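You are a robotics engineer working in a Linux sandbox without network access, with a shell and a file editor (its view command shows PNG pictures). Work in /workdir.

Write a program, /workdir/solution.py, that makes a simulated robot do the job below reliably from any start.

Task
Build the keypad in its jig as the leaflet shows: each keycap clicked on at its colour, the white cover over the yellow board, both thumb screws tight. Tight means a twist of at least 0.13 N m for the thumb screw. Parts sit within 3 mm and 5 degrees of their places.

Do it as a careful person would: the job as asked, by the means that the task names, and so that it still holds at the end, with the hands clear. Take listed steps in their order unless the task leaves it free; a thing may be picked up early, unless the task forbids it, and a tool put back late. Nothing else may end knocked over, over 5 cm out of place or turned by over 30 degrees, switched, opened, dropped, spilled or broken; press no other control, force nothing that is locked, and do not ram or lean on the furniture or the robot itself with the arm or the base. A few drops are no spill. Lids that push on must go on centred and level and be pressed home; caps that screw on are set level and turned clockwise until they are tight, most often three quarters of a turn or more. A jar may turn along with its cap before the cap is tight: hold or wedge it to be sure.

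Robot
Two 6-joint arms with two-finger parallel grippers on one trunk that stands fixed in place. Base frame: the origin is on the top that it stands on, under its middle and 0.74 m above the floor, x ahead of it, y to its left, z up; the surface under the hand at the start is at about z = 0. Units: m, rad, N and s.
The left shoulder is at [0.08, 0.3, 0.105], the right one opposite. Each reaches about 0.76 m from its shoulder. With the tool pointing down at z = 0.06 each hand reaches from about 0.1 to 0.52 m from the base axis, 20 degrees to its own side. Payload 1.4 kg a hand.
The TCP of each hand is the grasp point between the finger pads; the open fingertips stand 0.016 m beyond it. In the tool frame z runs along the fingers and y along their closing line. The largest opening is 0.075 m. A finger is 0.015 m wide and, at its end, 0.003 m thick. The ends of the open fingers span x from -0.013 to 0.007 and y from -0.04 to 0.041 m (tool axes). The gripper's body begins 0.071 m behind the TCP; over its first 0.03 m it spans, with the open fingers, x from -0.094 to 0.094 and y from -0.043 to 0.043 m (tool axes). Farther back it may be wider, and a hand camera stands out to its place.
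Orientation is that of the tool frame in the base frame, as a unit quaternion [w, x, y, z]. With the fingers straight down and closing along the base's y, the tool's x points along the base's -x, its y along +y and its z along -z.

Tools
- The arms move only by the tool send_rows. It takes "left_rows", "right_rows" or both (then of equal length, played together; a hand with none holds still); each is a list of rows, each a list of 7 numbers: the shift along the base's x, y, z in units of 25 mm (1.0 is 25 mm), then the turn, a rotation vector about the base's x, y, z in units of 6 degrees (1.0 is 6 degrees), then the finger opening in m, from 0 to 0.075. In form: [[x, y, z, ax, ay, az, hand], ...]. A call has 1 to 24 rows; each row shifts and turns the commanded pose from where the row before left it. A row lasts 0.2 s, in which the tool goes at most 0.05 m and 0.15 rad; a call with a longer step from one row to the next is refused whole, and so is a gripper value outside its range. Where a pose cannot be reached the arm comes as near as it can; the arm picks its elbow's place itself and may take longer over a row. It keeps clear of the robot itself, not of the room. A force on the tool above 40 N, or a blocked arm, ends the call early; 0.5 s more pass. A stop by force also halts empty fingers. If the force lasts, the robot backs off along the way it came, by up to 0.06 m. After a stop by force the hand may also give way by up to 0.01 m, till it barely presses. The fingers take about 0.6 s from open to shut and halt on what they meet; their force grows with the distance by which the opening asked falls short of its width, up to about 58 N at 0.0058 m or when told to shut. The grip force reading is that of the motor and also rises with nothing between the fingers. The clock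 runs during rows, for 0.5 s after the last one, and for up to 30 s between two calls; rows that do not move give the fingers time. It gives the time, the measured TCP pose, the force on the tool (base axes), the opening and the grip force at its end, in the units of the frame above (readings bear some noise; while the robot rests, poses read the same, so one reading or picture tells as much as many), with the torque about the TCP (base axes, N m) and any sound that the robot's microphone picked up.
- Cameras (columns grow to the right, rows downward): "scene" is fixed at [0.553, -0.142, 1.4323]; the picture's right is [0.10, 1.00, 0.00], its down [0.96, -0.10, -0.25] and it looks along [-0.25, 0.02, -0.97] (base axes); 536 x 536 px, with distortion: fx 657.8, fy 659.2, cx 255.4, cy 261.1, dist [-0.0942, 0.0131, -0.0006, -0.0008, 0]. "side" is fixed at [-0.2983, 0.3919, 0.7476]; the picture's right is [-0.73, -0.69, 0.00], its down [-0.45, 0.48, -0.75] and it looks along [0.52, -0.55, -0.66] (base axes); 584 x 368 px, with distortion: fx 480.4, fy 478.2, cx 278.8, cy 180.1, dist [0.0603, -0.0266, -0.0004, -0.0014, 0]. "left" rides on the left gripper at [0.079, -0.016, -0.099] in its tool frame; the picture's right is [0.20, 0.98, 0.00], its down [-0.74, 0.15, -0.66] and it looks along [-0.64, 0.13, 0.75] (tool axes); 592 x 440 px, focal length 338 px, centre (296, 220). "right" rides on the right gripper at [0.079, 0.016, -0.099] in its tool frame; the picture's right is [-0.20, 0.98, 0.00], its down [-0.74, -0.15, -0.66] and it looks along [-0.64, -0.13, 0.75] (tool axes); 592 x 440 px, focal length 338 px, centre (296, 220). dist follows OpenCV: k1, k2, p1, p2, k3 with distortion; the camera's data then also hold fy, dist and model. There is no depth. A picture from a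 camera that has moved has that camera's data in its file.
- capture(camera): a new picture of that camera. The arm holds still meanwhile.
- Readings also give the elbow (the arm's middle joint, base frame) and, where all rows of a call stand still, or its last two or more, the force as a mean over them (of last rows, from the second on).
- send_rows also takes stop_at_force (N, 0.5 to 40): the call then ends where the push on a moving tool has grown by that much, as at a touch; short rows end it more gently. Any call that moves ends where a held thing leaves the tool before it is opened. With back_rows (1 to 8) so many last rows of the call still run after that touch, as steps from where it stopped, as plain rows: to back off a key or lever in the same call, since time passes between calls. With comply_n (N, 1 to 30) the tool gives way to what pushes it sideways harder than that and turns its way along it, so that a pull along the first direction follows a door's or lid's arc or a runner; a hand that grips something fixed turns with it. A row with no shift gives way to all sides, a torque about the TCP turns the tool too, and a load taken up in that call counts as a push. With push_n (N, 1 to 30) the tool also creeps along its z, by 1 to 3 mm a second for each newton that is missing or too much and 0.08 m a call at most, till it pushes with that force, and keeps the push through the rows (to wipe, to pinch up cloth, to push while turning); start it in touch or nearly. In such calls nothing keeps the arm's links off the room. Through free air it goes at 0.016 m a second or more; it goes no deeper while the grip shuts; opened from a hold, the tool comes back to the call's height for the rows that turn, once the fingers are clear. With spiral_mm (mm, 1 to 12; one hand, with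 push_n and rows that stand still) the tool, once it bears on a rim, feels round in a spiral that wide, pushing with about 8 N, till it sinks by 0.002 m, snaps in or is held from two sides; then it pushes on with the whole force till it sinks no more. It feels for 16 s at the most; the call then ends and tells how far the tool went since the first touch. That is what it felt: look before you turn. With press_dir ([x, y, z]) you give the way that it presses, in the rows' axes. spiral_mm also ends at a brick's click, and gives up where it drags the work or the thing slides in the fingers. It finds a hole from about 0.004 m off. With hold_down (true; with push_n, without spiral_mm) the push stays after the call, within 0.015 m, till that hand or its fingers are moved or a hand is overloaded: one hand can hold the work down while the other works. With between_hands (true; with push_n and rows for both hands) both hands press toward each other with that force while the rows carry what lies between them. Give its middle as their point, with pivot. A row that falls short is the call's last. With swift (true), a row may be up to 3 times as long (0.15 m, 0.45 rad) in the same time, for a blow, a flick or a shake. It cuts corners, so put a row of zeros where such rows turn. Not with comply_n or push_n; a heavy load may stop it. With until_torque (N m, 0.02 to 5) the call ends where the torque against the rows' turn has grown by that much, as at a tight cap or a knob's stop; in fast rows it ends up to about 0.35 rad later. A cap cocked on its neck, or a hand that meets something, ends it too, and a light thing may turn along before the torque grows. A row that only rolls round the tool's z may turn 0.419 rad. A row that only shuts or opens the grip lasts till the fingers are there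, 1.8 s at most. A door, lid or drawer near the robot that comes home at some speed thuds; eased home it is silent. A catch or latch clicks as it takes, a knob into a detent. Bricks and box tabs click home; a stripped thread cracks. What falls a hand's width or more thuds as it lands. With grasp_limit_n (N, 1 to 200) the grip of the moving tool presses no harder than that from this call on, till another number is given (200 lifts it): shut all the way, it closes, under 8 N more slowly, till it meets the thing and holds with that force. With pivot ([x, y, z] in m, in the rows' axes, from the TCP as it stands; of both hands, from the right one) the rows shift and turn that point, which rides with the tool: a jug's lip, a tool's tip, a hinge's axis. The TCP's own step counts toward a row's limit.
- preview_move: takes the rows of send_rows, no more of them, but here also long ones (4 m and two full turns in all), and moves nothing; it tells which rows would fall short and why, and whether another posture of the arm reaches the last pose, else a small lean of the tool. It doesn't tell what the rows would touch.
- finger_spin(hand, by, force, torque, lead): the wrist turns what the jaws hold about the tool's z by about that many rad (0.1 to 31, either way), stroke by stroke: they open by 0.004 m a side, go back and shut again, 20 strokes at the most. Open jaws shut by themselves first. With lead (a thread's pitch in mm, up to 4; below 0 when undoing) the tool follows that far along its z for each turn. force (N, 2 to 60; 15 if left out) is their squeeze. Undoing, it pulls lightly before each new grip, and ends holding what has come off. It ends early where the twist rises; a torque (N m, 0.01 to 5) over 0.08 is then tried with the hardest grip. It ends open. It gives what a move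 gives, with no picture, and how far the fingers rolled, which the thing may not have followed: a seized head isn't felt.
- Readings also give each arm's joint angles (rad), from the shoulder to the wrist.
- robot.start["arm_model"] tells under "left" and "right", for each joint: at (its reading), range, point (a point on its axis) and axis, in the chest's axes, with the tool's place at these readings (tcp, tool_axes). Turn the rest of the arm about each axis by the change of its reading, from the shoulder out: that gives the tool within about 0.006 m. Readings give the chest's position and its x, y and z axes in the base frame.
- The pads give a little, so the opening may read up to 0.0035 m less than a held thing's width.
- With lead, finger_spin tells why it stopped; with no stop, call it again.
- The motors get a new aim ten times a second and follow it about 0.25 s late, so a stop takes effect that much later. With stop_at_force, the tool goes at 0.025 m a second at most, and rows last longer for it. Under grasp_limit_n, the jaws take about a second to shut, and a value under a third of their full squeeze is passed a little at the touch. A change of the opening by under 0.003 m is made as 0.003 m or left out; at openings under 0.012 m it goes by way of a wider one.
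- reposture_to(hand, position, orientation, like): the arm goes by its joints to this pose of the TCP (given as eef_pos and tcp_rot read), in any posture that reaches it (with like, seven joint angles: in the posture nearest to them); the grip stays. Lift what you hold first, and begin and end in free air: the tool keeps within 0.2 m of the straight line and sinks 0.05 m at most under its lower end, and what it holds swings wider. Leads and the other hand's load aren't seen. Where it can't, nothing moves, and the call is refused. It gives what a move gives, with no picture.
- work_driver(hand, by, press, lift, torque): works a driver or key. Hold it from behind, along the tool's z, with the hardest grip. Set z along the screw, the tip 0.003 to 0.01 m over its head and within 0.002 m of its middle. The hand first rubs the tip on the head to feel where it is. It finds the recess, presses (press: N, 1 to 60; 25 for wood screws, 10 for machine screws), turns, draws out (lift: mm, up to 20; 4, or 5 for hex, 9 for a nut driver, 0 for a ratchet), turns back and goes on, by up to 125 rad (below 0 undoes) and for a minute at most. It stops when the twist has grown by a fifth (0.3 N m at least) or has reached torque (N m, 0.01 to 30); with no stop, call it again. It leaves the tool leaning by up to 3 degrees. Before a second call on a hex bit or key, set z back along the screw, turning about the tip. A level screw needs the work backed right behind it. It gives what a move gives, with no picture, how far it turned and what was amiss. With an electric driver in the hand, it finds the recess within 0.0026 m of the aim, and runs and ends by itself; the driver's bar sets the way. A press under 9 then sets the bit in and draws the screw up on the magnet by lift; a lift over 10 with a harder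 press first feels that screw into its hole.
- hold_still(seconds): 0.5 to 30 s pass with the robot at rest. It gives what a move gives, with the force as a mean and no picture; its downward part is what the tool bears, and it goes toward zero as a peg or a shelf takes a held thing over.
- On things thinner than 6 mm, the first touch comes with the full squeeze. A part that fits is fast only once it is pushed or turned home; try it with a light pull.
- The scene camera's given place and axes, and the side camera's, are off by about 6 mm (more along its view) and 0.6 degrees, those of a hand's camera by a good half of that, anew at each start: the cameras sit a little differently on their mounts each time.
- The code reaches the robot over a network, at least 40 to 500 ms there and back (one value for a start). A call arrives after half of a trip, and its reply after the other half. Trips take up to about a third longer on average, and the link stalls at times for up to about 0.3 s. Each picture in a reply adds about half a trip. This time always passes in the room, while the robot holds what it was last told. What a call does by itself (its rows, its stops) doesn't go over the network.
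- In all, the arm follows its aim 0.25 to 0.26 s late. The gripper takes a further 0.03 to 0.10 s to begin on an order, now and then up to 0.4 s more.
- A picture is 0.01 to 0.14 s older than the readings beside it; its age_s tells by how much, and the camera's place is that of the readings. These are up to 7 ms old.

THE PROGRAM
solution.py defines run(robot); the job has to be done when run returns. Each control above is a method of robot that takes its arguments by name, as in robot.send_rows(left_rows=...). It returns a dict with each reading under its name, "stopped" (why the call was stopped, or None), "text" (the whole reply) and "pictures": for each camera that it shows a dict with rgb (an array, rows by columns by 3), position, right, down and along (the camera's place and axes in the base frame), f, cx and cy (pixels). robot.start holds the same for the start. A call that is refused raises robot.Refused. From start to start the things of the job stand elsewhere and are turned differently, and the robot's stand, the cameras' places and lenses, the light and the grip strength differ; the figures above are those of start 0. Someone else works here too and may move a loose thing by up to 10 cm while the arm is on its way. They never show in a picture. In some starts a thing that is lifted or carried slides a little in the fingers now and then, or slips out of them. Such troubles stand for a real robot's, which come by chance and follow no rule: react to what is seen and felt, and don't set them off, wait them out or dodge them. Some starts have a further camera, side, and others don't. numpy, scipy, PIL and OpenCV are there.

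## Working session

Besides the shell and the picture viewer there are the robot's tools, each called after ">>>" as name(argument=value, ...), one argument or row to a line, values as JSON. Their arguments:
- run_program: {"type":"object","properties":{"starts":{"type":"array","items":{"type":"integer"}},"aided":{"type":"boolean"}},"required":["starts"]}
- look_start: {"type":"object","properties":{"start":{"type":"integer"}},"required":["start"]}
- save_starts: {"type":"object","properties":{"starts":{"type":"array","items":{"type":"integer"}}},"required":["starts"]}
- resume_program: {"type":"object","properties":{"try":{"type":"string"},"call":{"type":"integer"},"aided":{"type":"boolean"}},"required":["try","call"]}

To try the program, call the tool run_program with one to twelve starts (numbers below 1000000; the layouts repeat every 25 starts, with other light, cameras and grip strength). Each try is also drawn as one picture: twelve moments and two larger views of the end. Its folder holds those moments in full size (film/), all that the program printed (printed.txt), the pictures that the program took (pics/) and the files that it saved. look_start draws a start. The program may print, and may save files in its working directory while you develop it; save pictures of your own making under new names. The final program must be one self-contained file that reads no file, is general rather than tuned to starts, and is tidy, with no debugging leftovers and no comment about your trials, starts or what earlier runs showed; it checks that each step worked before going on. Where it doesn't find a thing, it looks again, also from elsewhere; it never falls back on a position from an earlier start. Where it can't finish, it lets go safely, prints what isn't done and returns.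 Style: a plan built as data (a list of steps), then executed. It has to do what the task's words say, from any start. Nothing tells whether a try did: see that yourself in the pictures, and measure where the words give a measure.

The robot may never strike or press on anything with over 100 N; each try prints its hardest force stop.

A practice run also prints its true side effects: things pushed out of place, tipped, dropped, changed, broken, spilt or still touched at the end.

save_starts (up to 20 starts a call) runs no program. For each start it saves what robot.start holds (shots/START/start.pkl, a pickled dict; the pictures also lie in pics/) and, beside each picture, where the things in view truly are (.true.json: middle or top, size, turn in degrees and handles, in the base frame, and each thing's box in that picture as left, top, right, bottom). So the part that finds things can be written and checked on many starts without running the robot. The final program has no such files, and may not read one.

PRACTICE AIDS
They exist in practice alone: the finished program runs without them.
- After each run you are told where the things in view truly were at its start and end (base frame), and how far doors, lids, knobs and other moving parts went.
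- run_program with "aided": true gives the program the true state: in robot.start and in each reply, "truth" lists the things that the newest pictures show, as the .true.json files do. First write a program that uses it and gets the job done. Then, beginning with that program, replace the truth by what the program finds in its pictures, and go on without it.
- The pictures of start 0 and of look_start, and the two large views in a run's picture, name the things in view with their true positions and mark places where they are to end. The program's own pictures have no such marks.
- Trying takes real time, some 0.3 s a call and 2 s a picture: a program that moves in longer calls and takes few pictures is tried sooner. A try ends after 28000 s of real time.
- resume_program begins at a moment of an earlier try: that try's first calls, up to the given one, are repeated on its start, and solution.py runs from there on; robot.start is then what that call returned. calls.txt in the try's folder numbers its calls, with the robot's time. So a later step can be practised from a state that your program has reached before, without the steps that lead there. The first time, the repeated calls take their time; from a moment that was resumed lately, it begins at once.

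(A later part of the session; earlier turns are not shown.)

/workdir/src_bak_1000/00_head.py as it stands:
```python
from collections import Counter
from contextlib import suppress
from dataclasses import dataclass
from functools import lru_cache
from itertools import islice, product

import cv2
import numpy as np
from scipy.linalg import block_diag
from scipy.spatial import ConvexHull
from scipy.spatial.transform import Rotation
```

```bash
cd /workdir; cat src/80_job.py
```

```text
# ---------------------------------------------------------------- the job

SLIP = np.r_[0.001, 0.0003, 0.0003, np.radians([0.3, 1.0, 0.3])]
NARROW, LOOSE, TOUCH = 0.004, 0.034, 8
BESIDE = (0, 0.008)
PARTS = [CASE, BOARD, COVER, SCREW, SCREW] + [CAPS[colour] for colour, _, _ in KEYS]
RINGS = [(0.2, 0.15, 0.0), (0.22, 0.1, 0.25), (0.14, 0.15, -0.6), (0.3, 0.15, 0.0)]
SWINGS = (-115, -82, -56, -28, 0, 25, 50, 85)
PECKS = np.array([(0, 0), (0, 0), (1, 0), (-1, 0), (0, 1), (0, -1), (0, 0), (2, 0), (-2, 0), (1, 1.5), (-1, -1.5),
                  (1, -1.5), (-1, 1.5)]) * MM


@dataclass
class Site:
    """Where a part goes on its base, how far above that it sticks if it misses the way in, and the push that seats it."""
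    base: Kind
    at: np.ndarray
    ledge: float = 0.0
    force: float = TOUCH
    clicks: bool = False


def lookout(arm, swing, radius=0.19, height=0.15, pitch=0.0):
    """Joint readings for looking at the table from about that height; the swing, in degrees, counts outward."""
    for z in height - np.arange(4) * 0.01:
        joints = joints_for(arm.side, pose_of(arm.side, (np.radians(swing) * SIDES[arm.side], radius, z, np.pi + pitch, 0, 0)))
        if arm.slack(joints) > 0.045:
            break
    return joints


def misfit(thing, T):
    """How far the thing's ends are from where pose T puts them: across, and up."""
    ends = [(0.0 if thing.kind.round else 0.09 * end, 0, 0) for end in ENDS]
    offsets = apply(thing.place, ends) - apply(T, ends)
    return norm(offsets[:, :2], axis=1).max(), offsets[:, 2].max()


class Job:
    def __init__(self, robot):
        self.robot = robot
        self.arms = [Arm(robot, side) for side in SIDES]
        self.overview = FixedCamera(robot, "scene", self.arms)
        self.world = World([*self.arms, self.overview])
        self.views, self.table, self.bare, self.misses, self.lost = [], None, False, [], {}
        self.unsure = None  # A place where things may not be as believed.
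        self.bulk = np.vstack([apply(T, BULK[n].corners)[:, :2] for arm in self.arms
                               for n, T in enumerate(arm.frames(arm.joints)) if n in BULK] + [(-0.25, -0.3), (-0.25, 0.3)])

    def place(self, site):
        return self.world.of(site.base)[0].T @ site.at

    # ------------------------------------------------ getting about

    def room(self, arm):
        """Beyond the table's edge there may be a wall, except behind the robot and where it stood at the start."""
        return Room(self.world, arm, self.other(arm), np.vstack([self.table, self.bulk]))

    def other(self, arm):
        return self.arms[arm is self.arms[0]]

    def travel(self, arm, joints, then=()):
        """Go to these joint readings by a clear way, if the robot can also go on to the readings in then."""
        self.park(self.other(arm))
        load = [load_points(arm.held.kind, arm.held.grip), arm.held] if arm.held else []
        stops = self.room(arm).route(arm.joints, joints, max(arm.opening, arm.width), *load)
        if not stops or not arm.accepts([*stops, *then]):
            arm.refused += then
            raise Refusal(f"the {arm.side} arm has no clear way")
        arm.away = True
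        for stop in stops:
            arm.go(stop)

    def park(self, arm):
        if arm.away:
            self.travel(arm, arm.parked)
            arm.away = False

    def approach(self, arm, kind, T):
        """Go to above tool pose T."""
        self.travel(arm, arm.joints_at(above(kind, T)), [arm.joints_at(T)])

    # ------------------------------------------------ looking

    def calibrate(self):
        """Find where the hands' cameras truly sit."""
        pictures = self.robot.start["pictures"]
        self.views = [self.overview.view_of(pictures["scene"])]
        for arm in self.arms:
            picture, swing = pictures[arm.side], np.degrees(arm.joints[0]) * SIDES[arm.side]
            for inward in (0, 15, 30, 45, None):
                if arm.calibrate(picture):
                    break
                if inward is None:
                    raise Trouble(f"the {arm.side} camera does not show the fingers")
                arm.opening = OPEN
                arm.go(lookout(arm, swing - inward))
                picture = self.robot.capture(camera=arm.side)["pictures"][arm.side]
            self.views.append(arm.view_of(picture))
        return True

    def survey(self):
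        """Look over the table with both hands, choose where they park, and find the jig and the leaflet."""
        world, views = self.world, self.views
        for arm in self.arms:
            arm.opening = NARROW
            arm.go(lookout(arm, np.degrees(arm.joints[0]) * SIDES[arm.side]))
        for arm in self.arms:
            for swing, radius in ((-82, 0.21), (-58, 0.19), (-30, 0.19), (0, 0.19)):
                arm.go(lookout(arm, swing, radius))
                views.append(arm.capture())
            arm.parked = arm.joints
        for eye in (*self.arms, self.overview):
            eye.hue = table_hue(world, [view for view in views if view.eye is eye])
        self.table = Overhead(world, views, 0).table()
        for arm in self.arms:
            for swing in range(10, 60, 10):
                if self.room(arm).gaps(lookout(arm, swing), 0.03).min() < 0.012:
                    break
                arm.parked = lookout(arm, swing)
            arm.go(arm.parked)
            views.append(arm.capture())
        views.append(self.overview.capture())
        self.table = Overhead(world, views, 0).table()
        if search(world, views, [JIG], within(self.table, CELLS) > 0.02):
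            raise Trouble("the jig is not to be seen")
        overhead = Overhead(world, views, 0)
        self.table = overhead.table()
        world.add(LEAFLET, overhead.leaflet(world.of(JIG)[0])[1], doubt(5, 0.2, 0.05, 1))
        return True

    def find_parts(self):
        if not self.take_stock(self.views):
            self.seek(self.views, fallen=False)
        self.views = []
        return True

    def missing(self):
        return list((Counter(PARTS) - Counter(thing.kind for thing in self.world.things)).elements())

    def take_stock(self, views, fallen=False, least=FAINT):
        """Find the missing parts in these views, and the free table; tells whether all parts are accounted for."""
        world, known = self.world, list(self.world.things)
        misses = sum(norm(CELLS - place, axis=-1) < 0.015 for place in self.misses)
        reach = np.min([norm(CELLS - shoulder(side)[:2], axis=-1) for side in SIDES], 0)
        allowed = (within(self.table, CELLS) > 0.012) & (misses < 2) & (reach < 0.66)
        block = [BLOCK] * (SCREW in self.missing() and not world.of(BLOCK))
        search(world, views, [kind for kind in self.missing() if not kind.round] + block, allowed, fallen, least)
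        unseen = search(world, views, [kind for kind in self.missing() if kind.round], allowed, fallen, least)
        for kind in unseen * (least < FAINT):
            clearness, T = next(strays(world, views, kind, allowed))
            if clearness > 0.15:
                world.add(kind, T, doubt(1, 1, 0.05, 0.01))
        for thing in (thing for thing in world.things[:] if thing not in known):
            thing.vague = fallen and thing.kind.round
            if thing.kind is CASE:
                self.orient(thing, views)
            under = [rest for rest in world.of(REST) if norm(rest.T[:2, 3] - thing.T[:2, 3]) < 0.04]
            if thing.kind is BOARD and abs(thing.T[2, 3] - RAISED) < 0.001 and tilt(thing.T) < 0.01 and not under:
                for rest in world.of(REST):
                    world.forget(rest)
                world.add(REST, flat(*thing.T[:2, 3], heading(thing.T)), doubt(1, 0.2, 0.05, 1))
        self.bare |= (Overhead(world, views, 0).bare > 0.6) | footprints(world.things, 0.02)
        return not self.missing()

    def orient(self, case, views):
        """Tell at which end the case has its cable gland: by the views, and by how it lay before it was lost."""
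        views, before = best_views(self.world, views, case), self.lost.pop(CASE, np.zeros((4, 4)))[:3, 0]
        case.T = max(case.T, case.T @ flat(0, 0, np.pi),
                     key=lambda T: gland_evidence(self.world, views, T) + 0.05 * before @ T[:3, 0])

    def glance(self, arm, joints):
        """A list with the view from these joint readings, or an empty one if the arm can't get there."""
        if arm.slack(joints) > 0.04 and self.room(arm).gaps(joints, max(arm.opening, 0.03)).min() > 0.008:
            with suppress(Refusal):
                self.travel(arm, joints)
                return [arm.capture()]
        return []

    def circle(self, place, height):
        """Views of a place from up to three sides, with the tool that high over it."""
        views = []
        for arm in sorted(self.arms, key=lambda arm: norm(place - shoulder(arm.side)[:2])):
            arm.opening = 0.0 if arm.held else NARROW if height > 0.08 else LOOSE
            facing = flat(*place, np.arctan2(*(place - shoulder(arm.side)[:2])[::-1]), height)
            for roll in np.radians([105, 0, -105, -55, 55]):
                poses = (facing @ pose(rotation=turn((0, -lean, 0)) @ DOWN) @ flat(0, 0, roll) for lean in LEANS)
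                views += next(filter(None, (self.glance(arm, arm.joints_at(T)) for T in poses)), [])
                if len(views) == 3:
                    return views
        return views

    def sweep(self, ring, swings=SWINGS):
        """Views from all round the arms' feet, and from above."""
        views = []
        for arm in self.arms:
            arm.opening = 0.0 if arm.held else NARROW
            for swing in swings:
                views += self.glance(arm, lookout(arm, swing, *ring))
            self.park(arm)
        return views + [self.overview.capture()]

    def rounds(self, fallen):
        """Lists of views from more and more places, each with how well a part has to show by then."""
        if self.unsure is not None:
            yield self.circle(self.unsure, 0.125), CLEAR
        if fallen:
            yield self.sweep(RINGS[0], SWINGS[1:-1]), CLEAR
            jig = self.world.of(JIG)[0].T
            yield [view for end in ENDS for view in self.circle(apply(jig, (0.08 * end, 0, 0))[:2], 0.11)], FAINT
        for ring in RINGS[1:]:
            yield self.sweep(ring), FAINT - 0.03 * (fallen and ring is RINGS[-1])

    def seek(self, views=(), fallen=True):
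        """Look over the table again until all loose things are accounted for."""
        world, views = self.world, list(views)
        for more, least in self.rounds(fallen):
            views += more
            bare, place = Overhead(world, views, 0).bare > 0.6, self.unsure
            for thing in [thing for thing in world.things if thing.kind in (*PARTS, BLOCK) and not (thing.fitted or thing.holder)]:
                near = place is None or norm(thing.middle[:2] - place) < 0.18
                if thing.stray or near and bare[footprints([thing])].mean() > 0.4 and evidence(world, views, thing) < 0.5:
                    self.lose(thing)
            self.unsure = None
            if self.take_stock(views, fallen, least):
                break

    def inspect(self, thing):
        """Look at a thing from several sides, to tell how it stands or lies."""
        world, kind, middle = self.world, thing.kind, thing.middle
        views, thing.vague = self.circle(middle[:2], middle[2] + (0.057 if kind.round else 0.12)), False
        if kind is CASE:
            self.orient(thing, views)
        proof = identify(world, views, thing) if views and kind.round else 1.0
        if proof < CLEAR and surface(world, middle[None, :2])[0] > 0:
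            thing.stray = True
            clearness, T = next(strays(world, views, kind, norm(CELLS - middle[:2], axis=-1) < 0.012))
            if clearness > 0.2:
                return self.take_as_stray(thing, apply(T, UP * kind.width / 2))
        if proof < 0.6:
            self.miss(thing)
        thing.stray = False

    def take_as_stray(self, thing, middle):
        """Have a round thing gripped by its middle, however it lies, and brought to where it can be seen to."""
        self.world.relocate(thing, pose(middle - UP * (thing.kind.waist + 0.002)), doubt(1, 1, 0.05, 0.01))
        thing.stray = True

    def look(self, arm):
        """Correct the beliefs about the held thing and those near the hand by a new picture; tells which were seen."""
        world, view, seen = self.world, arm.capture(), []
        if arm.held and not arm.held.stray and any(world.observe_held(view, arm.held, SLIP * more, least).score >= least
                            for more, least in ((1, 0.5), (4, 0.75), (10, 0.75))[:3 - arm.held.kind.round]):
            seen.append(arm.held)
        for thing in sorted(world.things, key=lambda thing: -thing.kind.shape.radius):
            near = norm(thing.T[:3, 3] - arm.T[:3, 3]) < 0.12 + thing.kind.shape.radius
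            plain = thing.kind not in (LEAFLET, REST) and not (thing.stray or thing.fitted and thing.kind in CAPS.values())
            if near and plain and not thing.holder and world.observe(view, thing).score > 0.5:
                seen.append(thing)
        return seen

    def lose(self, thing):
        self.unsure, self.lost[thing.kind] = thing.middle[:2], thing.place
        self.world.forget(thing)

    def miss(self, thing, reason="is not where it was"):
        self.misses.append(thing.middle[:2])
        self.lose(thing)
        raise Trouble(f"the {thing.kind.name} {reason}")

    # ------------------------------------------------ handling

    def pick(self, thing, grasp):
        arm, kind, hold, bite = grasp.room.arm, thing.kind, grasp.hold, grasp.bite
        thing.T, thing.bite = grasp.T @ inverse(hold), bite  # A round thing's frame is spun to suit the hold.
        roomy = grasp.room.gaps(arm.joints_at(grasp.T), max(bite.openings), without=thing).min() > 0.005
        arm.opening = opening = max(bite.openings) if roomy else min(bite.openings)
        self.approach(arm, kind, grasp.T)
        arm.refused.append(arm.joints_at(grasp.T))  # Unless this hold works, the next try takes another.
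        for _ in range(2):
            self.world.loosen(thing, doubt(1.5, 0, 0, 0.7 if not kind.round else 3 * (abs(thing.T[2, 2]) < 0.9)))
            if thing not in self.look(arm) and not thing.stray:
                self.miss(thing)
            if norm(difference(above(kind, thing.T @ hold), arm.T)[:2]) < 0.004:
                break
            arm.move(above(kind, thing.T @ hold))
        T = thing.T @ hold
        if not arm.accepts([arm.joints_at(T)]):
            raise Refusal(f"the {arm.side} arm can't get down to the {kind.name}")
        if arm.lower(above(kind, T), T, TOUCH, 0.12) and arm.T[2, 3] > T[2, 3] + 0.003:
            self.unsure = T[:2, 3]
            raise Trouble(f"the fingers met something on the way to the {kind.name}")
        if arm.settle(T) > 0.0045:
            raise Refusal(f"the {arm.side} arm does not get down to the {kind.name}")
        if bite is not kind.bites[0]:  # A shallow bite takes all the depth that there is.
            arm.lower(T, shifted(T, -0.003 * thing.T[:3, 2]), TOUCH, 0.1)
        arm.grip(0.0)
        if not arm.grips(thing):
            arm.grip(opening)
            if thing.stray:
                self.miss(thing)
            thing.vague = kind.round
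            raise Trouble(f"the fingers missed the {kind.name}")
        arm.refused.pop()
        thing.holder, arm.held, thing.grip = arm, thing, inverse(arm.T) @ thing.T
        thing.grip[1, 3] = 0
        arm.move(above(kind, arm.T), 0.2)
        if thing not in self.look(arm) and not kind.round:
            arm.lower(arm.T, shifted(T, -0.005 * UP), TOUCH, 0.08)
            self.let_go(arm)
            raise Trouble(f"the {kind.name} is not seen in the fingers")

    def put(self, thing, site, grasp):
        """Bring the held thing down on the site, feeling for the way in until it is seated, and let go."""
        arm, kind = thing.holder, thing.kind
        spin = inverse(self.place(site)) @ grasp.T @ thing.grip
        lead_in = site.ledge + 0.003

        def over(height, aside=(0, 0)):
            T = self.place(site) @ spin @ inverse(thing.grip)
            return shifted(T, UP * height + aside[0] * np.cross(T[:3, 1], UP) + aside[1] * T[:3, 1])

        def press(aside, force):
            if not arm.lower(over(lead_in, aside), over(-0.004 - force / 1500, aside), force, 0.03):
                arm.relax()

        self.approach(arm, kind, grasp.T)
        self.look(arm)
        arm.heard, grip = "", thing.grip
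        if kind is SCREW and site.ledge:  # Its depth is all that tells that it is in, so first touch down beside the hole.
            arm.move(over(lead_in, BESIDE), 0.2)
            press(BESIDE, TOUCH)
            self.feel(thing, site, site.ledge)
        for n, aside in enumerate(PECKS):
            for _ in range(3 * bool(site.ledge)):
                arm.move(over(lead_in), 0.2)
                self.world.loosen(self.world.of(site.base)[0], doubt(0.1, 0, 0, 0.03) * (site.base is not JIG))
                self.look(arm)
                if misfit(thing, self.place(site))[0] < 0.002:
                    break
            if not site.ledge:
                arm.move(over(0.008), 0.2)
            press(aside, site.force + 8 * (site.clicks and n > 0))
            if self.seated(thing, site):
                return self.let_go(arm)
            if kind.round:
                self.feel(thing, site, 0.0015)
        thing.vague, thing.grip = True, grip
        raise Trouble(f"the {kind.name} does not go home")

    def seated(self, thing, site):
        """Whether the held thing has gone home."""
        if not thing.kind.round:
            self.look(thing.holder)
        height = misfit(thing, self.place(site))[1]
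        if not site.ledge and height > 0.01:
            self.unsure = thing.middle[:2]
            raise Trouble(f"something lies where the {thing.kind.name} was to be set down")
        return "snap" in thing.holder.heard if site.clicks else not site.ledge or height < site.ledge / 2.5

    def feel(self, thing, site, lowest):
        """The held thing bears on the site, between that height and the ledge: correct its grip, most along the line of sight."""
        arm, height = thing.holder, misfit(thing, self.place(site))[1]
        up, sight = arm.T[2, :3], unit(apply(thing.grip, UP * thing.kind.level) - arm.mount[:3, 3])
        way = 0.05 * up + sight * (sight @ up)
        thing.grip = shifted(thing.grip, way / (way @ up) * np.clip(np.clip(height, lowest, site.ledge) - height, -0.005, 0.005))

    def let_go(self, arm):
        thing, place = arm.held, arm.held.place
        thing.holder = arm.held = None
        arm.grip(min(max(min(thing.bite.openings), arm.width + 0.006), OPEN))
        thing.vague |= not upright(place)
        self.world.relocate(thing, flat(*place[:2, 3], heading(place), place[2, 3]) if upright(place) else place,
                            doubt(1, 1, 0.3, 0.01 if thing.kind.round else 0.5))
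        arm.move(above(thing.kind, arm.T), 0.2)

    def rest(self, thing, T):
        """Take it that the thing lies at the height of pose T."""
        self.world.relocate(thing, flat(*thing.T[:2, 3], heading(thing.T), T[2, 3]),
                            doubt(0.7, 0.2, 0.05, 0.01 if thing.kind.round else 0.3))

    def set_down(self, thing, place, grasp):
        self.put(thing, Site(JIG, inverse(self.world.of(JIG)[0].T) @ place), grasp)
        if upright(thing.T):
            self.rest(thing, place)
        thing.vague, thing.stray = thing.vague or thing.stray or thing.kind is SCREW, False

    def fit(self, kind, site):
        """Do the next leg in bringing a loose part of this kind to its site; tells whether it is seated there."""
        world = self.world
        if self.unsure is not None or all(thing.fitted for thing in world.of(kind)):
            self.seek()
        goal, loose = self.place(site), [thing for thing in world.of(kind) if not thing.fitted]
        if not loose:
            raise Absence(f"no {kind.name} is to be seen")
        thing = min(loose, key=lambda thing: (not thing.holder, norm(thing.T[:3, 3] - goal[:3, 3])))
        if thing.vague and not thing.holder:
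            self.inspect(thing)
        leg = plan_move([self.room(arm) for arm in self.arms], thing, goal, lambda: free_spots(world, thing, self.table, self.bare))
        if not leg:
            for arm in self.arms:
                arm.refused.clear()
            thing.vague = False
            if kind.round and not (thing.holder or thing.stray or upright(thing.T)):
                self.take_as_stray(thing, thing.middle)
            elif not thing.holder:
                self.miss(thing, "is out of reach")
            raise Trouble(f"there is no way to bring the {kind.name} to its place")
        take, place, put = leg
        arm = take.room.arm
        if not thing.holder:
            self.pick(thing, take)
        elif place is not goal:
            self.set_down(thing, place, put)
        elif kind.round:
            self.put(thing, site, put)
            world.relocate(thing, self.place(site), doubt(1, 0.5, 0.05, 0.01))
            thing.fitted = True
        else:
            self.put(thing, site, put)
            if thing not in self.look(arm) and evidence(world, self.circle(thing.middle[:2], 0.125), thing) < FAINT:
                self.miss(thing, "is not seen in its place")
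            if max(misfit(thing, self.place(site))) < 0.0025:
                self.rest(thing, self.place(site))
                thing.fitted = True
        return thing.fitted

    def stroke_range(self, screw, T):
        """The arm, and the poses of its tool, for the longest clear clockwise stroke on the screw at T."""
        strokes = []
        for room in map(self.room, self.arms):
            poses = T @ SPINS @ next(holds(SCREW))[2]
            rolls = joints_for(room.arm.side, poses)[:, 5]
            run = []
            for n in np.argsort(rolls):
                cost = room.cost(screw, poses[n], LOOSE) if -1.3 < rolls[n] < 1.45 else np.inf
                run = (run + [(cost, poses[n])])[-11:] if cost < 6 else []
                if len(run) > 2:
                    strokes.append((np.mean([cost for cost, _ in run]) + 30 / len(run), room.arm, [T for _, T in run]))
        if not strokes:
            raise Trouble("there is no room to turn the thumb screw")
        return min(strokes, key=lambda stroke: stroke[0])[1:]

    def tighten(self, kind, site):
        """Turn the screw at this site, stroke by stroke, until two strokes running end at the full twist."""
        goal = self.place(site)
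        screw = next((thing for thing in self.world.of(kind) if thing.fitted and misfit(thing, goal)[0] < 0.01), None)
        if not screw:
            self.fit(kind, site)
            return False
        arm, poses = self.stroke_range(screw, shifted(goal, -0.0015 * UP))
        angle = min((len(poses) - 1) * 2 * np.pi / len(SPINS), 2.55)
        arm.opening = LOOSE
        self.approach(arm, kind, poses[0])
        self.look(arm)
        T = arm.centred(shifted(poses[0], (screw.T - goal)[:3, 3] * (1, 1, 0) + (self.place(site) - goal)[2, 3] * UP), angle)
        if arm.lower(above(kind, T), T, TOUCH, 0.12) and arm.T[2, 3] > T[2, 3] + 0.003:
            raise Trouble("the fingers met something on the way to the thumb screw")
        ends = ["", ""]
        while not all("twist" in end for end in ends[-2:]):
            if len(ends) * angle > 70:
                raise Trouble("the thumb screw does not get tight")
            arm.move(T, 1.0)
            arm.settle(T)
            ends.append(arm.spin(angle))
            screw.turned += angle * (not ends[-1])
            if all("hold nothing" in end for end in ends[-2:]):
                self.lose(screw)
                raise Trouble("the thumb screw is not in its hole")
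        arm.grip(LOOSE)
        arm.move(above(kind, arm.T))
        if screw.turned < 12:
            raise Trouble("the thumb screw binds before it is down")
        return True

    def clear(self):
        for arm in self.arms:
            self.park(arm)
        return True

    # ------------------------------------------------ when things go wrong

    def recover(self):
        """Note what has been dropped, and lift the hands out of the work."""
        for arm in self.arms:
            if arm.held and not arm.grips(arm.held):
                self.lose(arm.held)
                arm.held = None
            height = arm.T[2, 3]
            if arm.away and height < 0.08:
                with suppress(Trouble, self.robot.Refused):
                    arm.go(self.room(arm).raised(arm.joints, min(height + 0.035, 0.085)), 0.2, True)

    def lay_aside(self, arm):
        """Set the held thing down on the nearest free spot."""
        thing = arm.held
        take, spots = Grasp(self.room(arm), 0.0, thing.bite, inverse(thing.grip)), free_spots(self.world, thing, self.table, self.bare)[0]
        for spot in sorted(spots, key=lambda spot: norm(spot[:2, 3] - arm.T[:2, 3]))[:300]:
            for grasp in grasps([take], thing, spot):
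                return self.set_down(thing, spot, grasp)

    def give_up(self):
        """Set down what is held, on a free spot or else on what lies under it, and take the hands away."""
        for arm in self.arms:
            with suppress(Trouble, self.robot.Refused):
                if arm.held:
                    self.lay_aside(arm)
            with suppress(Trouble, self.robot.Refused):
                if arm.held:
                    arm.lower(arm.T, shifted(arm.T, -UP * arm.held.place[2, 3]), TOUCH, 0.08)
                    self.let_go(arm)
            with suppress(Trouble, self.robot.Refused):
                self.park(arm)

    def carry_out(self, skill, arguments):
        """Work at one step until its skill finds it done; tells whether it came to that."""
        patience = 120
        while patience > 0:
            try:
                if skill(self, *arguments):
                    return True
                patience -= 3
            except (Trouble, self.robot.Refused) as trouble:
                print("Trouble:", trouble)
                self.recover()
                patience -= getattr(trouble, "cost", Trouble.cost)
        return False


# Each step: what it is, the skill that does it, and the skill's arguments.
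HOLES = {name: Site(COVER, flat(x, 0, 0, 0.0165), 0.0065) for name, x in (("first", -0.106), ("second", 0.106))}
PLAN = [
    ("check the cameras", Job.calibrate, ()),
    ("find the jig", Job.survey, ()),
    ("find the parts", Job.find_parts, ()),
    ("set the case into the jig", Job.fit, (CASE, Site(JIG, flat(0, 0, 0, 0.008), 0.008, 14))),
    ("set the board onto its pins", Job.fit, (BOARD, Site(CASE, flat(0, 0, 0, 0.018), 0.0055, 9))),
    *((f"click on a {colour} keycap", Job.fit, (CAPS[colour], Site(BOARD, flat(x * MM, y * MM, 0, 0.0056), 0.0048, 18, True)))
      for colour, x, y in KEYS),
    ("put on the cover", Job.fit, (COVER, Site(CASE, flat(0, 0, 0, 0.012), 0.0066, 10))),
    *((f"put in the {name} thumb screw", Job.fit, (SCREW, site)) for name, site in HOLES.items()),
    *((f"tighten the {name} thumb screw", Job.tighten, (SCREW, site)) for name, site in HOLES.items()),
    ("take the hands away", Job.clear, ()),
]
```

```bash
cd /workdir; cat src/00_head.py src/10_geometry.py src/60_arm.py src/70_world.py src/90_run.py
```

```text
from collections import Counter
from contextlib import suppress
from dataclasses import dataclass, replace
from functools import lru_cache
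from itertools import islice, product

import cv2
import numpy as np
from scipy.linalg import block_diag
from scipy.spatial import ConvexHull
from scipy.spatial.transform import Rotation

# ---------------------------------------------------------------- geometry

MM = 0.001
UP = np.array([0.0, 0.0, 1.0])
norm = np.linalg.norm


def unit(v):
    return v / norm(v, axis=-1, keepdims=True)


def turn(vector):
    return Rotation.from_rotvec(vector).as_matrix()


def turn_of(matrix):
    return Rotation.from_matrix(matrix).as_rotvec()


def pose(position=(0, 0, 0), rotation=None):
    T = np.eye(4)
    T[:3, 3] = position
    if rotation is not None:
        T[:3, :3] = rotation
    return T


def flat(x, y, yaw=0.0, z=0.0):
    """The pose of something that lies level."""
    return pose((x, y, z), turn(UP * yaw))


def inverse(T):
    return pose(-T[:3, :3].T @ T[:3, 3], T[:3, :3].T)


def apply(T, points):
    return np.asarray(points) @ T[:3, :3].T + T[:3, 3]


def heading(T):
    return np.arctan2(T[1, 0], T[0, 0])


def tilt(T):
    return np.arccos(np.clip(T[2, 2], -1, 1))


def upright(T):
    return T[2, 2] > 0.95


def wrap(angle):
    return (angle + np.pi) % (2 * np.pi) - np.pi


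def nudged(T, step):
    """T shifted and turned about its own origin by a six-vector in the parent's axes."""
    return pose(T[:3, 3] + step[:3], turn(step[3:]) @ T[:3, :3])


def difference(A, B):
    """The six-vector that nudges B into A."""
    return np.r_[A[:3, 3] - B[:3, 3], turn_of(A[:3, :3] @ B[:3, :3].T)]


def shifted(T, offset):
    return pose(T[:3, 3] + offset, T[:3, :3])


def doubt(across, up, tilting, turning):
    """The standard deviations of a pose, from mm and degrees."""
    return np.r_[np.array([across, across, up]) * MM, np.radians([tilting, tilting, turning])]


def both(rotation):
    """A rotation that acts on six-vectors."""
    return np.kron(np.eye(2), rotation)


def lever(offset):
    """What a nudge of a body does at a point of it that lies so far away."""
    matrix = np.eye(6)
    matrix[:3, 3:] = np.cross(offset, np.eye(3))
    return matrix


# ---------------------------------------------------------------- the cameras and the arms

FRICTION = np.array([1.5, 4.5, 2.5, 7.0, 7.5, 9.0]) * 0.001  # How far each joint trails its command.
OPEN = 0.075


class Trouble(Exception):
    """Something went wrong that another try may mend, at some cost in patience."""
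    cost = 14


class Refusal(Trouble):
    """A move that the robot cannot make; nothing has been touched."""
    cost = 2


class Absence(Trouble):
    """A part has been sought everywhere in vain."""
    cost = 40


class FixedCamera:
    """A camera on a stand, whose true pose is a little off the given one."""

    doubt, mount = doubt(6, 10, 0.6, 0.6), np.eye(4)

    def __init__(self, robot, name, arms):
        self.robot, self.name, self.arms, self.error = robot, name, arms, np.zeros(6)
        self.given = View(robot.start["pictures"][name]).T

    def frames(self, joints):
        return [self.given @ nudged(np.eye(4), self.error)]

    def correct(self, step):
        self.error += step

    def capture(self):
        return self.view_of(self.robot.capture(camera=self.name)["pictures"][self.name])

    def view_of(self, picture):
        """The picture as a view in which the robot is masked."""
        view = View(picture)
        view.eye, view.joints = self, None
        parts = [apply(T, corners * MM) for arm in self.arms for n, T in enumerate(arm.frames(arm.joints))
                 for corners in LINK_SOLIDS.get(n, []) + [corners for corners, _ in finger_solids(arm.width / MM) if n == 6]]
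        for corners in parts + [corners * MM for corners in POLE]:
            view.hide(apply(inverse(self.given), corners))
        return view


class Arm:
    """One arm. Its poses are true ones: the readings, corrected by the flaws that the pictures reveal."""

    # Flaws at the base, at five joints, at the tool, and a last one that wanders as the arm moves.
    doubt = (np.array([(7, 7, 5, 1.1, 1.1, 1.6)] + [(0.3, 0.3, 0.3, 0.3, 1.5, 0.3)] * 3 + [
        (0.3, 0.3, 0.3, 1.5, 0.3, 0.3), (0.3, 0.3, 0.3, 0.3, 0.3, 1.5), (0.7, 0.7, 0.7, 0.25, 0.25, 0.25),
        (0.7, 0.7, 0.7, 0.2, 0.2, 0.2)]) * doubt(1, 1, 1, 1)).ravel()

    def __init__(self, robot, side):
        self.robot, self.side, self.error, self.sag = robot, side, np.zeros((8, 6)), np.zeros(6)
        self.held, self.heard = None, ""
        self.note(robot.start)
        self.aim, self.opening, self.last_seen = self.joints.copy(), min(self.width, OPEN), self.joints
        self.parked, self.away, self.refused = self.joints, False, []
        self.mount = inverse(self.reading) @ View(robot.start["pictures"][side]).T

    def note(self, reply):
        w, *xyz = reply[self.side + "_tcp_rot"]
        self.reading = pose(reply[self.side + "_eef_pos"], Rotation.from_quat([*xyz, w]).as_matrix())
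        self.joints = joints_for(self.side, self.reading)
        self.width, self.force = reply[self.side + "_width"], np.array(reply[self.side + "_ft_force"])
        self.reply, self.heard = reply, self.heard + (reply.get("heard") or "")

    def frames(self, joints):
        flaws = [pose(shift, rotation) for shift, rotation in zip(self.error[:, :3], turn(self.error[:, 3:]))]
        frames = link_frames(self.side, joints, flaws)
        return frames + [frames[-1] @ flaws[-1]]

    def correct(self, step):
        self.error += step.reshape(-1, 6)

    @property
    def T(self):
        return self.frames(self.joints)[-1]

    def joints_at(self, T, rounds=4):
        """The joint readings at which the tool truly is at T."""
        nominal = T
        for _ in range(rounds):
            joints = joints_for(self.side, nominal)
            nominal = nudged(link_frames(self.side, joints)[-1], difference(T, self.frames(joints)[-1]))
        return joints_for(self.side, nominal)

    def slack(self, joints):
        """How far both these readings and the joints that truly go with them are from the limits."""
        return min(slack(joints), slack(joints_for(self.side, self.frames(joints)[-1])))

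    def calibrate(self, picture):
        """Find from the open fingers where the camera truly sits; tells whether they matched."""
        view, fingers, given = View(picture), Shape(finger_solids(self.width / MM), 1.0), inverse(self.mount)
        view.free[300:] = 0
        prior, reaches = np.diag(doubt(5, 5, 0.25, 0.25) ** -2), (12, 10, 8, 6, 4, 3, 2)
        found = max((fit(view, fingers, shifted(given, offset), prior, (), reaches, given)
                     for offset in product((0, -0.006, 0.006), repeat=3)), key=lambda found: found.score)
        if found.score > 0.7:
            self.mount = inverse(found.T)
        return found.score > 0.7

    def capture(self):
        return self.view_of(self.robot.capture(camera=self.side)["pictures"][self.side])

    def view_of(self, picture):
        """The picture as a view in which the hand itself is masked."""
        view = View(picture)
        view.eye, view.joints = self, self.joints
        for corners in [corners for corners, _ in finger_solids(self.width / MM)] + [box(-40, 0, 100, 150, -90, -63)]:
            view.hide(apply(inverse(self.mount), corners * MM))
        return view

    def rows(self, poses, short=True):
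        """The rows that take the commanded pose through these nominal poses."""
        rows = []
        for before, T in zip([link_frames(self.side, self.aim)[-1], *poses], poses):
            step = difference(T, before)
            parts = int(max(norm(step[:3]) / 0.0495, norm(step[3:]) / 0.149)) + 1 if short else 1
            rows += [[*(step[:3] / parts / 0.025), *(np.degrees(step[3:]) / parts / 6), self.opening]] * parts
        return rows

    def play(self, poses, still=1, **options):
        """Send the commanded pose through these nominal poses; tells why it stopped early, if it did."""
        rows = self.rows(poses) + [[0.0] * 6 + [self.opening]] * still
        self.aim = joints_for(self.side, poses[-1]) if poses else self.aim
        for first in range(0, len(rows), 24):
            self.note(self.robot.send_rows(**{self.side + "_rows": rows[first:first + 24]}, **options))
            stopped, short = self.reply["stopped"], any("out of reach" in name for name in self.reply)
            self.refused += [self.aim] * short
            if stopped or short:
                self.relax()
                break
        if self.held and not self.grips(self.held):
            raise Trouble(f"the {self.held.kind.name} slipped out of the fingers")
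        if short:
            raise Trouble(f"the {self.side} arm fell short")
        return stopped

    def relax(self):
        """Have the commanded pose be the measured one."""
        self.aim, reply = self.joints, self.reply
        if "commanded pose is now the measured one" not in reply["text"]:
            with suppress(self.robot.Refused):
                self.note(self.robot.reposture_to(hand=self.side, position=reply[self.side + "_eef_pos"],
                                                  orientation=reply[self.side + "_tcp_rot"],
                                                  like=reply[self.side + "_joint angles"]))

    def grips(self, thing):
        least, most = (-0.0018, 0.01) if thing.stray else (-0.004, 0.0015)
        return thing.bite.width + least < self.width < thing.kind.width + most

    def accepts(self, stops):
        """Whether the robot itself finds these joint readings in reach, one after the other."""
        stops = np.array([self.aim, *stops])
        far = np.r_[0, np.cumsum(distance(stops[:-1], stops[1:]) + 1e-6)]
        marks = np.unique(np.r_[far, np.linspace(0, far[-1], 26 - len(stops))])[1:]
        poses = [link_frames(self.side, joints)[-1] for joints in np.array([np.interp(marks, far, each) for each in stops.T]).T]
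        return "every row is in reach" in self.robot.preview_move(**{self.side + "_rows": self.rows(poses, False)})["text"]

    def line(self, start, goal, speed, straight=True):
        """The poses to command so that the joints, which trail them, go from start to goal."""
        if slack(goal) < 0:
            raise Trouble(f"the {self.side} arm is at the end of its reach")
        lead = self.sag + FRICTION * np.clip((goal - self.joints) / 0.003, -1, 1)
        return path(self.side, start + lead, goal + lead, speed, straight)

    def go(self, joints, speed=1.0, straight=False):
        """Go to these joint readings through free air."""
        stopped = self.play(self.line(self.joints, joints, speed, straight))
        if stopped or norm(difference(link_frames(self.side, joints)[-1], self.reading)[:3]) > 0.015:
            self.relax()
            raise Trouble(f"the {self.side} arm did not get through: {stopped}")
        self.sag += 0.3 * np.clip(joints - self.joints, -0.02, 0.02)

    def move(self, T, speed=0.3):
        self.go(self.joints_at(T), speed, True)

    def settle(self, T):
        """Move to pose T, which is near, until the tool is there; tells how far off it stays."""
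        for _ in range(3):
            if norm(difference(T, self.T)[:3]) > 0.002:
                self.move(T)
        return norm(difference(T, self.T)[:3])

    def lower(self, start, goal, force, speed):
        """Go on the line between two poses, the first of them near, until the tool meets that force; tells if it did."""
        return bool(self.play(self.line(self.joints_at(start), self.joints_at(goal), speed), stop_at_force=force))

    def centred(self, T, angle):
        """The pose from which a roll by that angle keeps the tool nearest to T; the readings' axis is not the true one."""
        reading = link_frames(self.side, self.joints_at(T))[-1]
        passed = [self.frames(joints_for(self.side, reading @ flat(0, 0, part)))[-1][:3, 3] for part in np.linspace(0, angle, 5)]
        return shifted(T, T[:3, 3] - np.mean(passed, 0))

    def spin(self, angle):
        """One clockwise stroke on a screw's head, which ends with open fingers; tells why it stopped early, if it did."""
        self.note(self.robot.finger_spin(hand=self.side, by=float(angle), force=30, torque=0.2, lead=0.8))
        stopped = self.reply["stopped"]
        self.relax()
        return stopped or ""

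    def grip(self, opening):
        self.opening = opening
        self.play([], still=2)


def path(side, start, goal, speed=1.0, straight=False):
    """Poses between two sets of joint angles, a row apart, easing in and out: on a line, or as the joints turn."""
    first, last = (link_frames(side, joints)[-1] for joints in (start, goal))

    def at(share):
        return nudged(first, difference(last, first) * share) if straight else link_frames(side, start + (goal - start) * share)[-1]

    probes = [at(share) for share in np.linspace(0, 1, 7)]
    pieces = np.array([difference(B, A) for A, B in zip(probes, probes[1:])])
    rows = 6 * max(norm(pieces[:, :3], axis=1).max() / 0.045, norm(pieces[:, 3:], axis=1).max() / 0.14) / speed
    pace = np.ones(int(rows) + 2)
    pace[[0, -1]] = 0.5
    return [at(share) for share in np.cumsum(pace) / pace.sum()]


# ---------------------------------------------------------------- what is known of the table

class Thing:
    """A part: at pose T on the table, or at pose grip in the tool frame of its holder.

    A vague one has to be inspected where it lies. Of a stray one, askew on other things, only the middle is known."""

    def __init__(self, kind, T, doubt):
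        self.kind, self.T, self.doubt = kind, T, doubt
        self.holder, self.grip, self.bite, self.turned = None, None, None, 0.0
        self.fitted = self.vague = self.stray = False

    def correct(self, step):
        self.T = nudged(self.T, step)

    @property
    def place(self):
        return self.holder.T @ self.grip if self.holder else self.T

    @property
    def middle(self):
        return apply(self.place, UP * self.kind.waist)


def fit_noise(view, shape, T):
    """The covariance of a fit's errors that more edge points would not average out."""
    pixel = norm(T[:3, 3]) / view.focal[0]
    blur = 0.5 * pixel / shape.span
    return block_diag(np.eye(3) * (0.0001 + 0.3 * pixel) ** 2 + np.outer(T[:3, 3], T[:3, 3]) * blur ** 2,
                      np.eye(3) * (0.0015 + blur) ** 2)


class World:
    """One Kalman filter over the flaws of the arms and cameras and the poses of the things."""

    def __init__(self, eyes):
        self.cov, self.slots, self.things = np.zeros((0, 0)), {}, []
        for eye in eyes:
            self.enrol(eye)

    def enrol(self, member):
        self.slots[member] = np.arange(len(member.doubt)) + len(self.cov)
        self.cov = block_diag(self.cov, np.diag(member.doubt ** 2))

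    def add(self, kind, T, doubt):
        thing = Thing(kind, T, doubt)
        self.enrol(thing)
        self.things.append(thing)
        return thing

    def forget(self, thing):
        self.things.remove(thing)
        del self.slots[thing]
        kept = np.concatenate(list(self.slots.values()))
        self.cov = self.cov[np.ix_(kept, kept)]
        self.slots = {member: np.searchsorted(kept, slots) for member, slots in self.slots.items()}

    def of(self, kind):
        return [thing for thing in self.things if thing.kind is kind]

    def fade(self, slots, share, doubt):
        """Keep only a share of what was learnt about these states, and add doubt."""
        self.cov[slots] *= share
        self.cov[:, slots] *= share
        self.cov[slots, slots] += doubt ** 2

    def relocate(self, thing, T, doubt):
        thing.T = T
        self.fade(self.slots[thing], 0.0, doubt)

    def loosen(self, thing, doubt):
        self.fade(self.slots[thing], 1.0, doubt)

    def camera(self, view):
        return view.eye.frames(view.joints)[-1] @ view.eye.mount

    def scene(self, view, without=None):
        """The things as shapes in the camera's axes."""
        into = inverse(self.camera(view))
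        return [(thing.kind.shape, inverse(view.eye.mount) @ thing.grip if thing.holder is view.eye else into @ thing.place)
                for thing in self.things if thing is not without and not thing.stray]

    def wander(self, view):
        arm = view.eye
        if view.joints is not None and view.joints is not arm.last_seen:
            share = np.exp(-0.05 - norm(view.joints - arm.last_seen) / 0.4)
            arm.error[-1] *= share
            self.fade(self.slots[arm][-6:], share, arm.doubt[-6:] * np.sqrt(1 - share ** 2))
            arm.last_seen = view.joints

    def match(self, view, thing, T, cov):
        """Fit the thing near pose T in the camera's axes, where cov tells how far off that may be."""
        shape, others, scale = thing.kind.shape, self.scene(view, thing), view.focal[0] / max(norm(T[:3, 3]), 0.1)
        sideways = np.eye(3) - np.outer(unit(T[:3, 3]), unit(T[:3, 3]))
        slide = np.sqrt(np.linalg.eigvalsh(sideways @ cov[:3, :3] @ sideways)[-1])
        reach = 2.5 * scale * np.hypot(slide, 0.5 * shape.radius * np.sqrt(np.trace(cov[3:, 3:])))

        def refined(rough):
            found = fit(view, shape, rough, np.linalg.inv(cov), others, (8, 5, 3, 2, 2) if reach > 5 else (5, 3, 2, 2), T)
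            step = difference(found.T, T)
            if step @ np.linalg.solve(cov, step) > 36 or found.count < 12:
                found.score = 0.0
            return found

        fits = [refined(T)] if reach < 9 else []
        if not fits or fits[0].sought and fits[0].score < 0.65:
            fits.append(refined(best_shifts(view, shape, T, int(np.clip(reach, 10, 50)), others)[0]))
        best = max(fits, key=lambda found: found.score)
        if best.count and best.score < 0.8 and not thing.kind.round:  # An edge may be mixed up with one beside it.
            fits += [refined(best.T @ flat(*0.003 * way[:2])) for way in SLABS[:8:2]]
        return max(fits, key=lambda found: found.score)

    def observe(self, view, thing, least=0.5):
        """Correct all beliefs by where the view shows the thing, if it does; gives the fit."""
        self.wander(view)
        camera = self.camera(view)
        T, H = inverse(camera) @ thing.T, np.zeros((6, len(self.cov)))
        H[:, self.slots[thing]] = np.eye(6)
        H[:, self.slots[view.eye]] = -np.hstack([lever(thing.T[:3, 3] - F[:3, 3]) @ both(F[:3, :3])
                                                 for F in view.eye.frames(view.joints)])
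        H = both(camera[:3, :3].T) @ H
        link = self.cov @ H.T
        cov = H @ link + fit_noise(view, thing.kind.shape, T)
        found = self.match(view, thing, T, cov)
        if found.score >= least:
            step = link @ np.linalg.solve(cov, difference(found.T, T))
            for member, slots in self.slots.items():
                member.correct(step[slots])
            self.cov -= link @ found.information @ np.linalg.solve(np.eye(6) + cov @ found.information, link.T)
            self.cov = (self.cov + self.cov.T) / 2
        return found

    def observe_held(self, view, thing, slip, least=0.5):
        """Correct the grip by where the view shows the held thing; slip is its doubt along, across and up the pads."""
        into, up = inverse(view.eye.mount), unit(thing.grip[:3, 2] * (1, 0, 1))
        pads = into[:3, :3] @ np.array([np.cross((0, 1, 0), up), (0, 1, 0), up]).T
        axes = lever(into[:3, :3] @ (thing.grip[:3, 3] - (0, 0, 0.012))) @ both(pads) * slip
        T = into @ thing.grip
        cov = axes @ axes.T + fit_noise(view, thing.kind.shape, T)
        found = self.match(view, thing, T, cov)
        if found.score >= least:
            thing.grip = view.eye.mount @ nudged(T, axes @ axes.T @ np.linalg.solve(cov, difference(found.T, T)))
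        return found


def run(robot):
    job = Job(robot)
    for n, (name, skill, arguments) in enumerate(PLAN):
        if not job.carry_out(skill, arguments):
            job.give_up()
            print("Not done:", "; ".join(step[0] for step in PLAN[n:]))
            return
    print("The keypad is built.")
```

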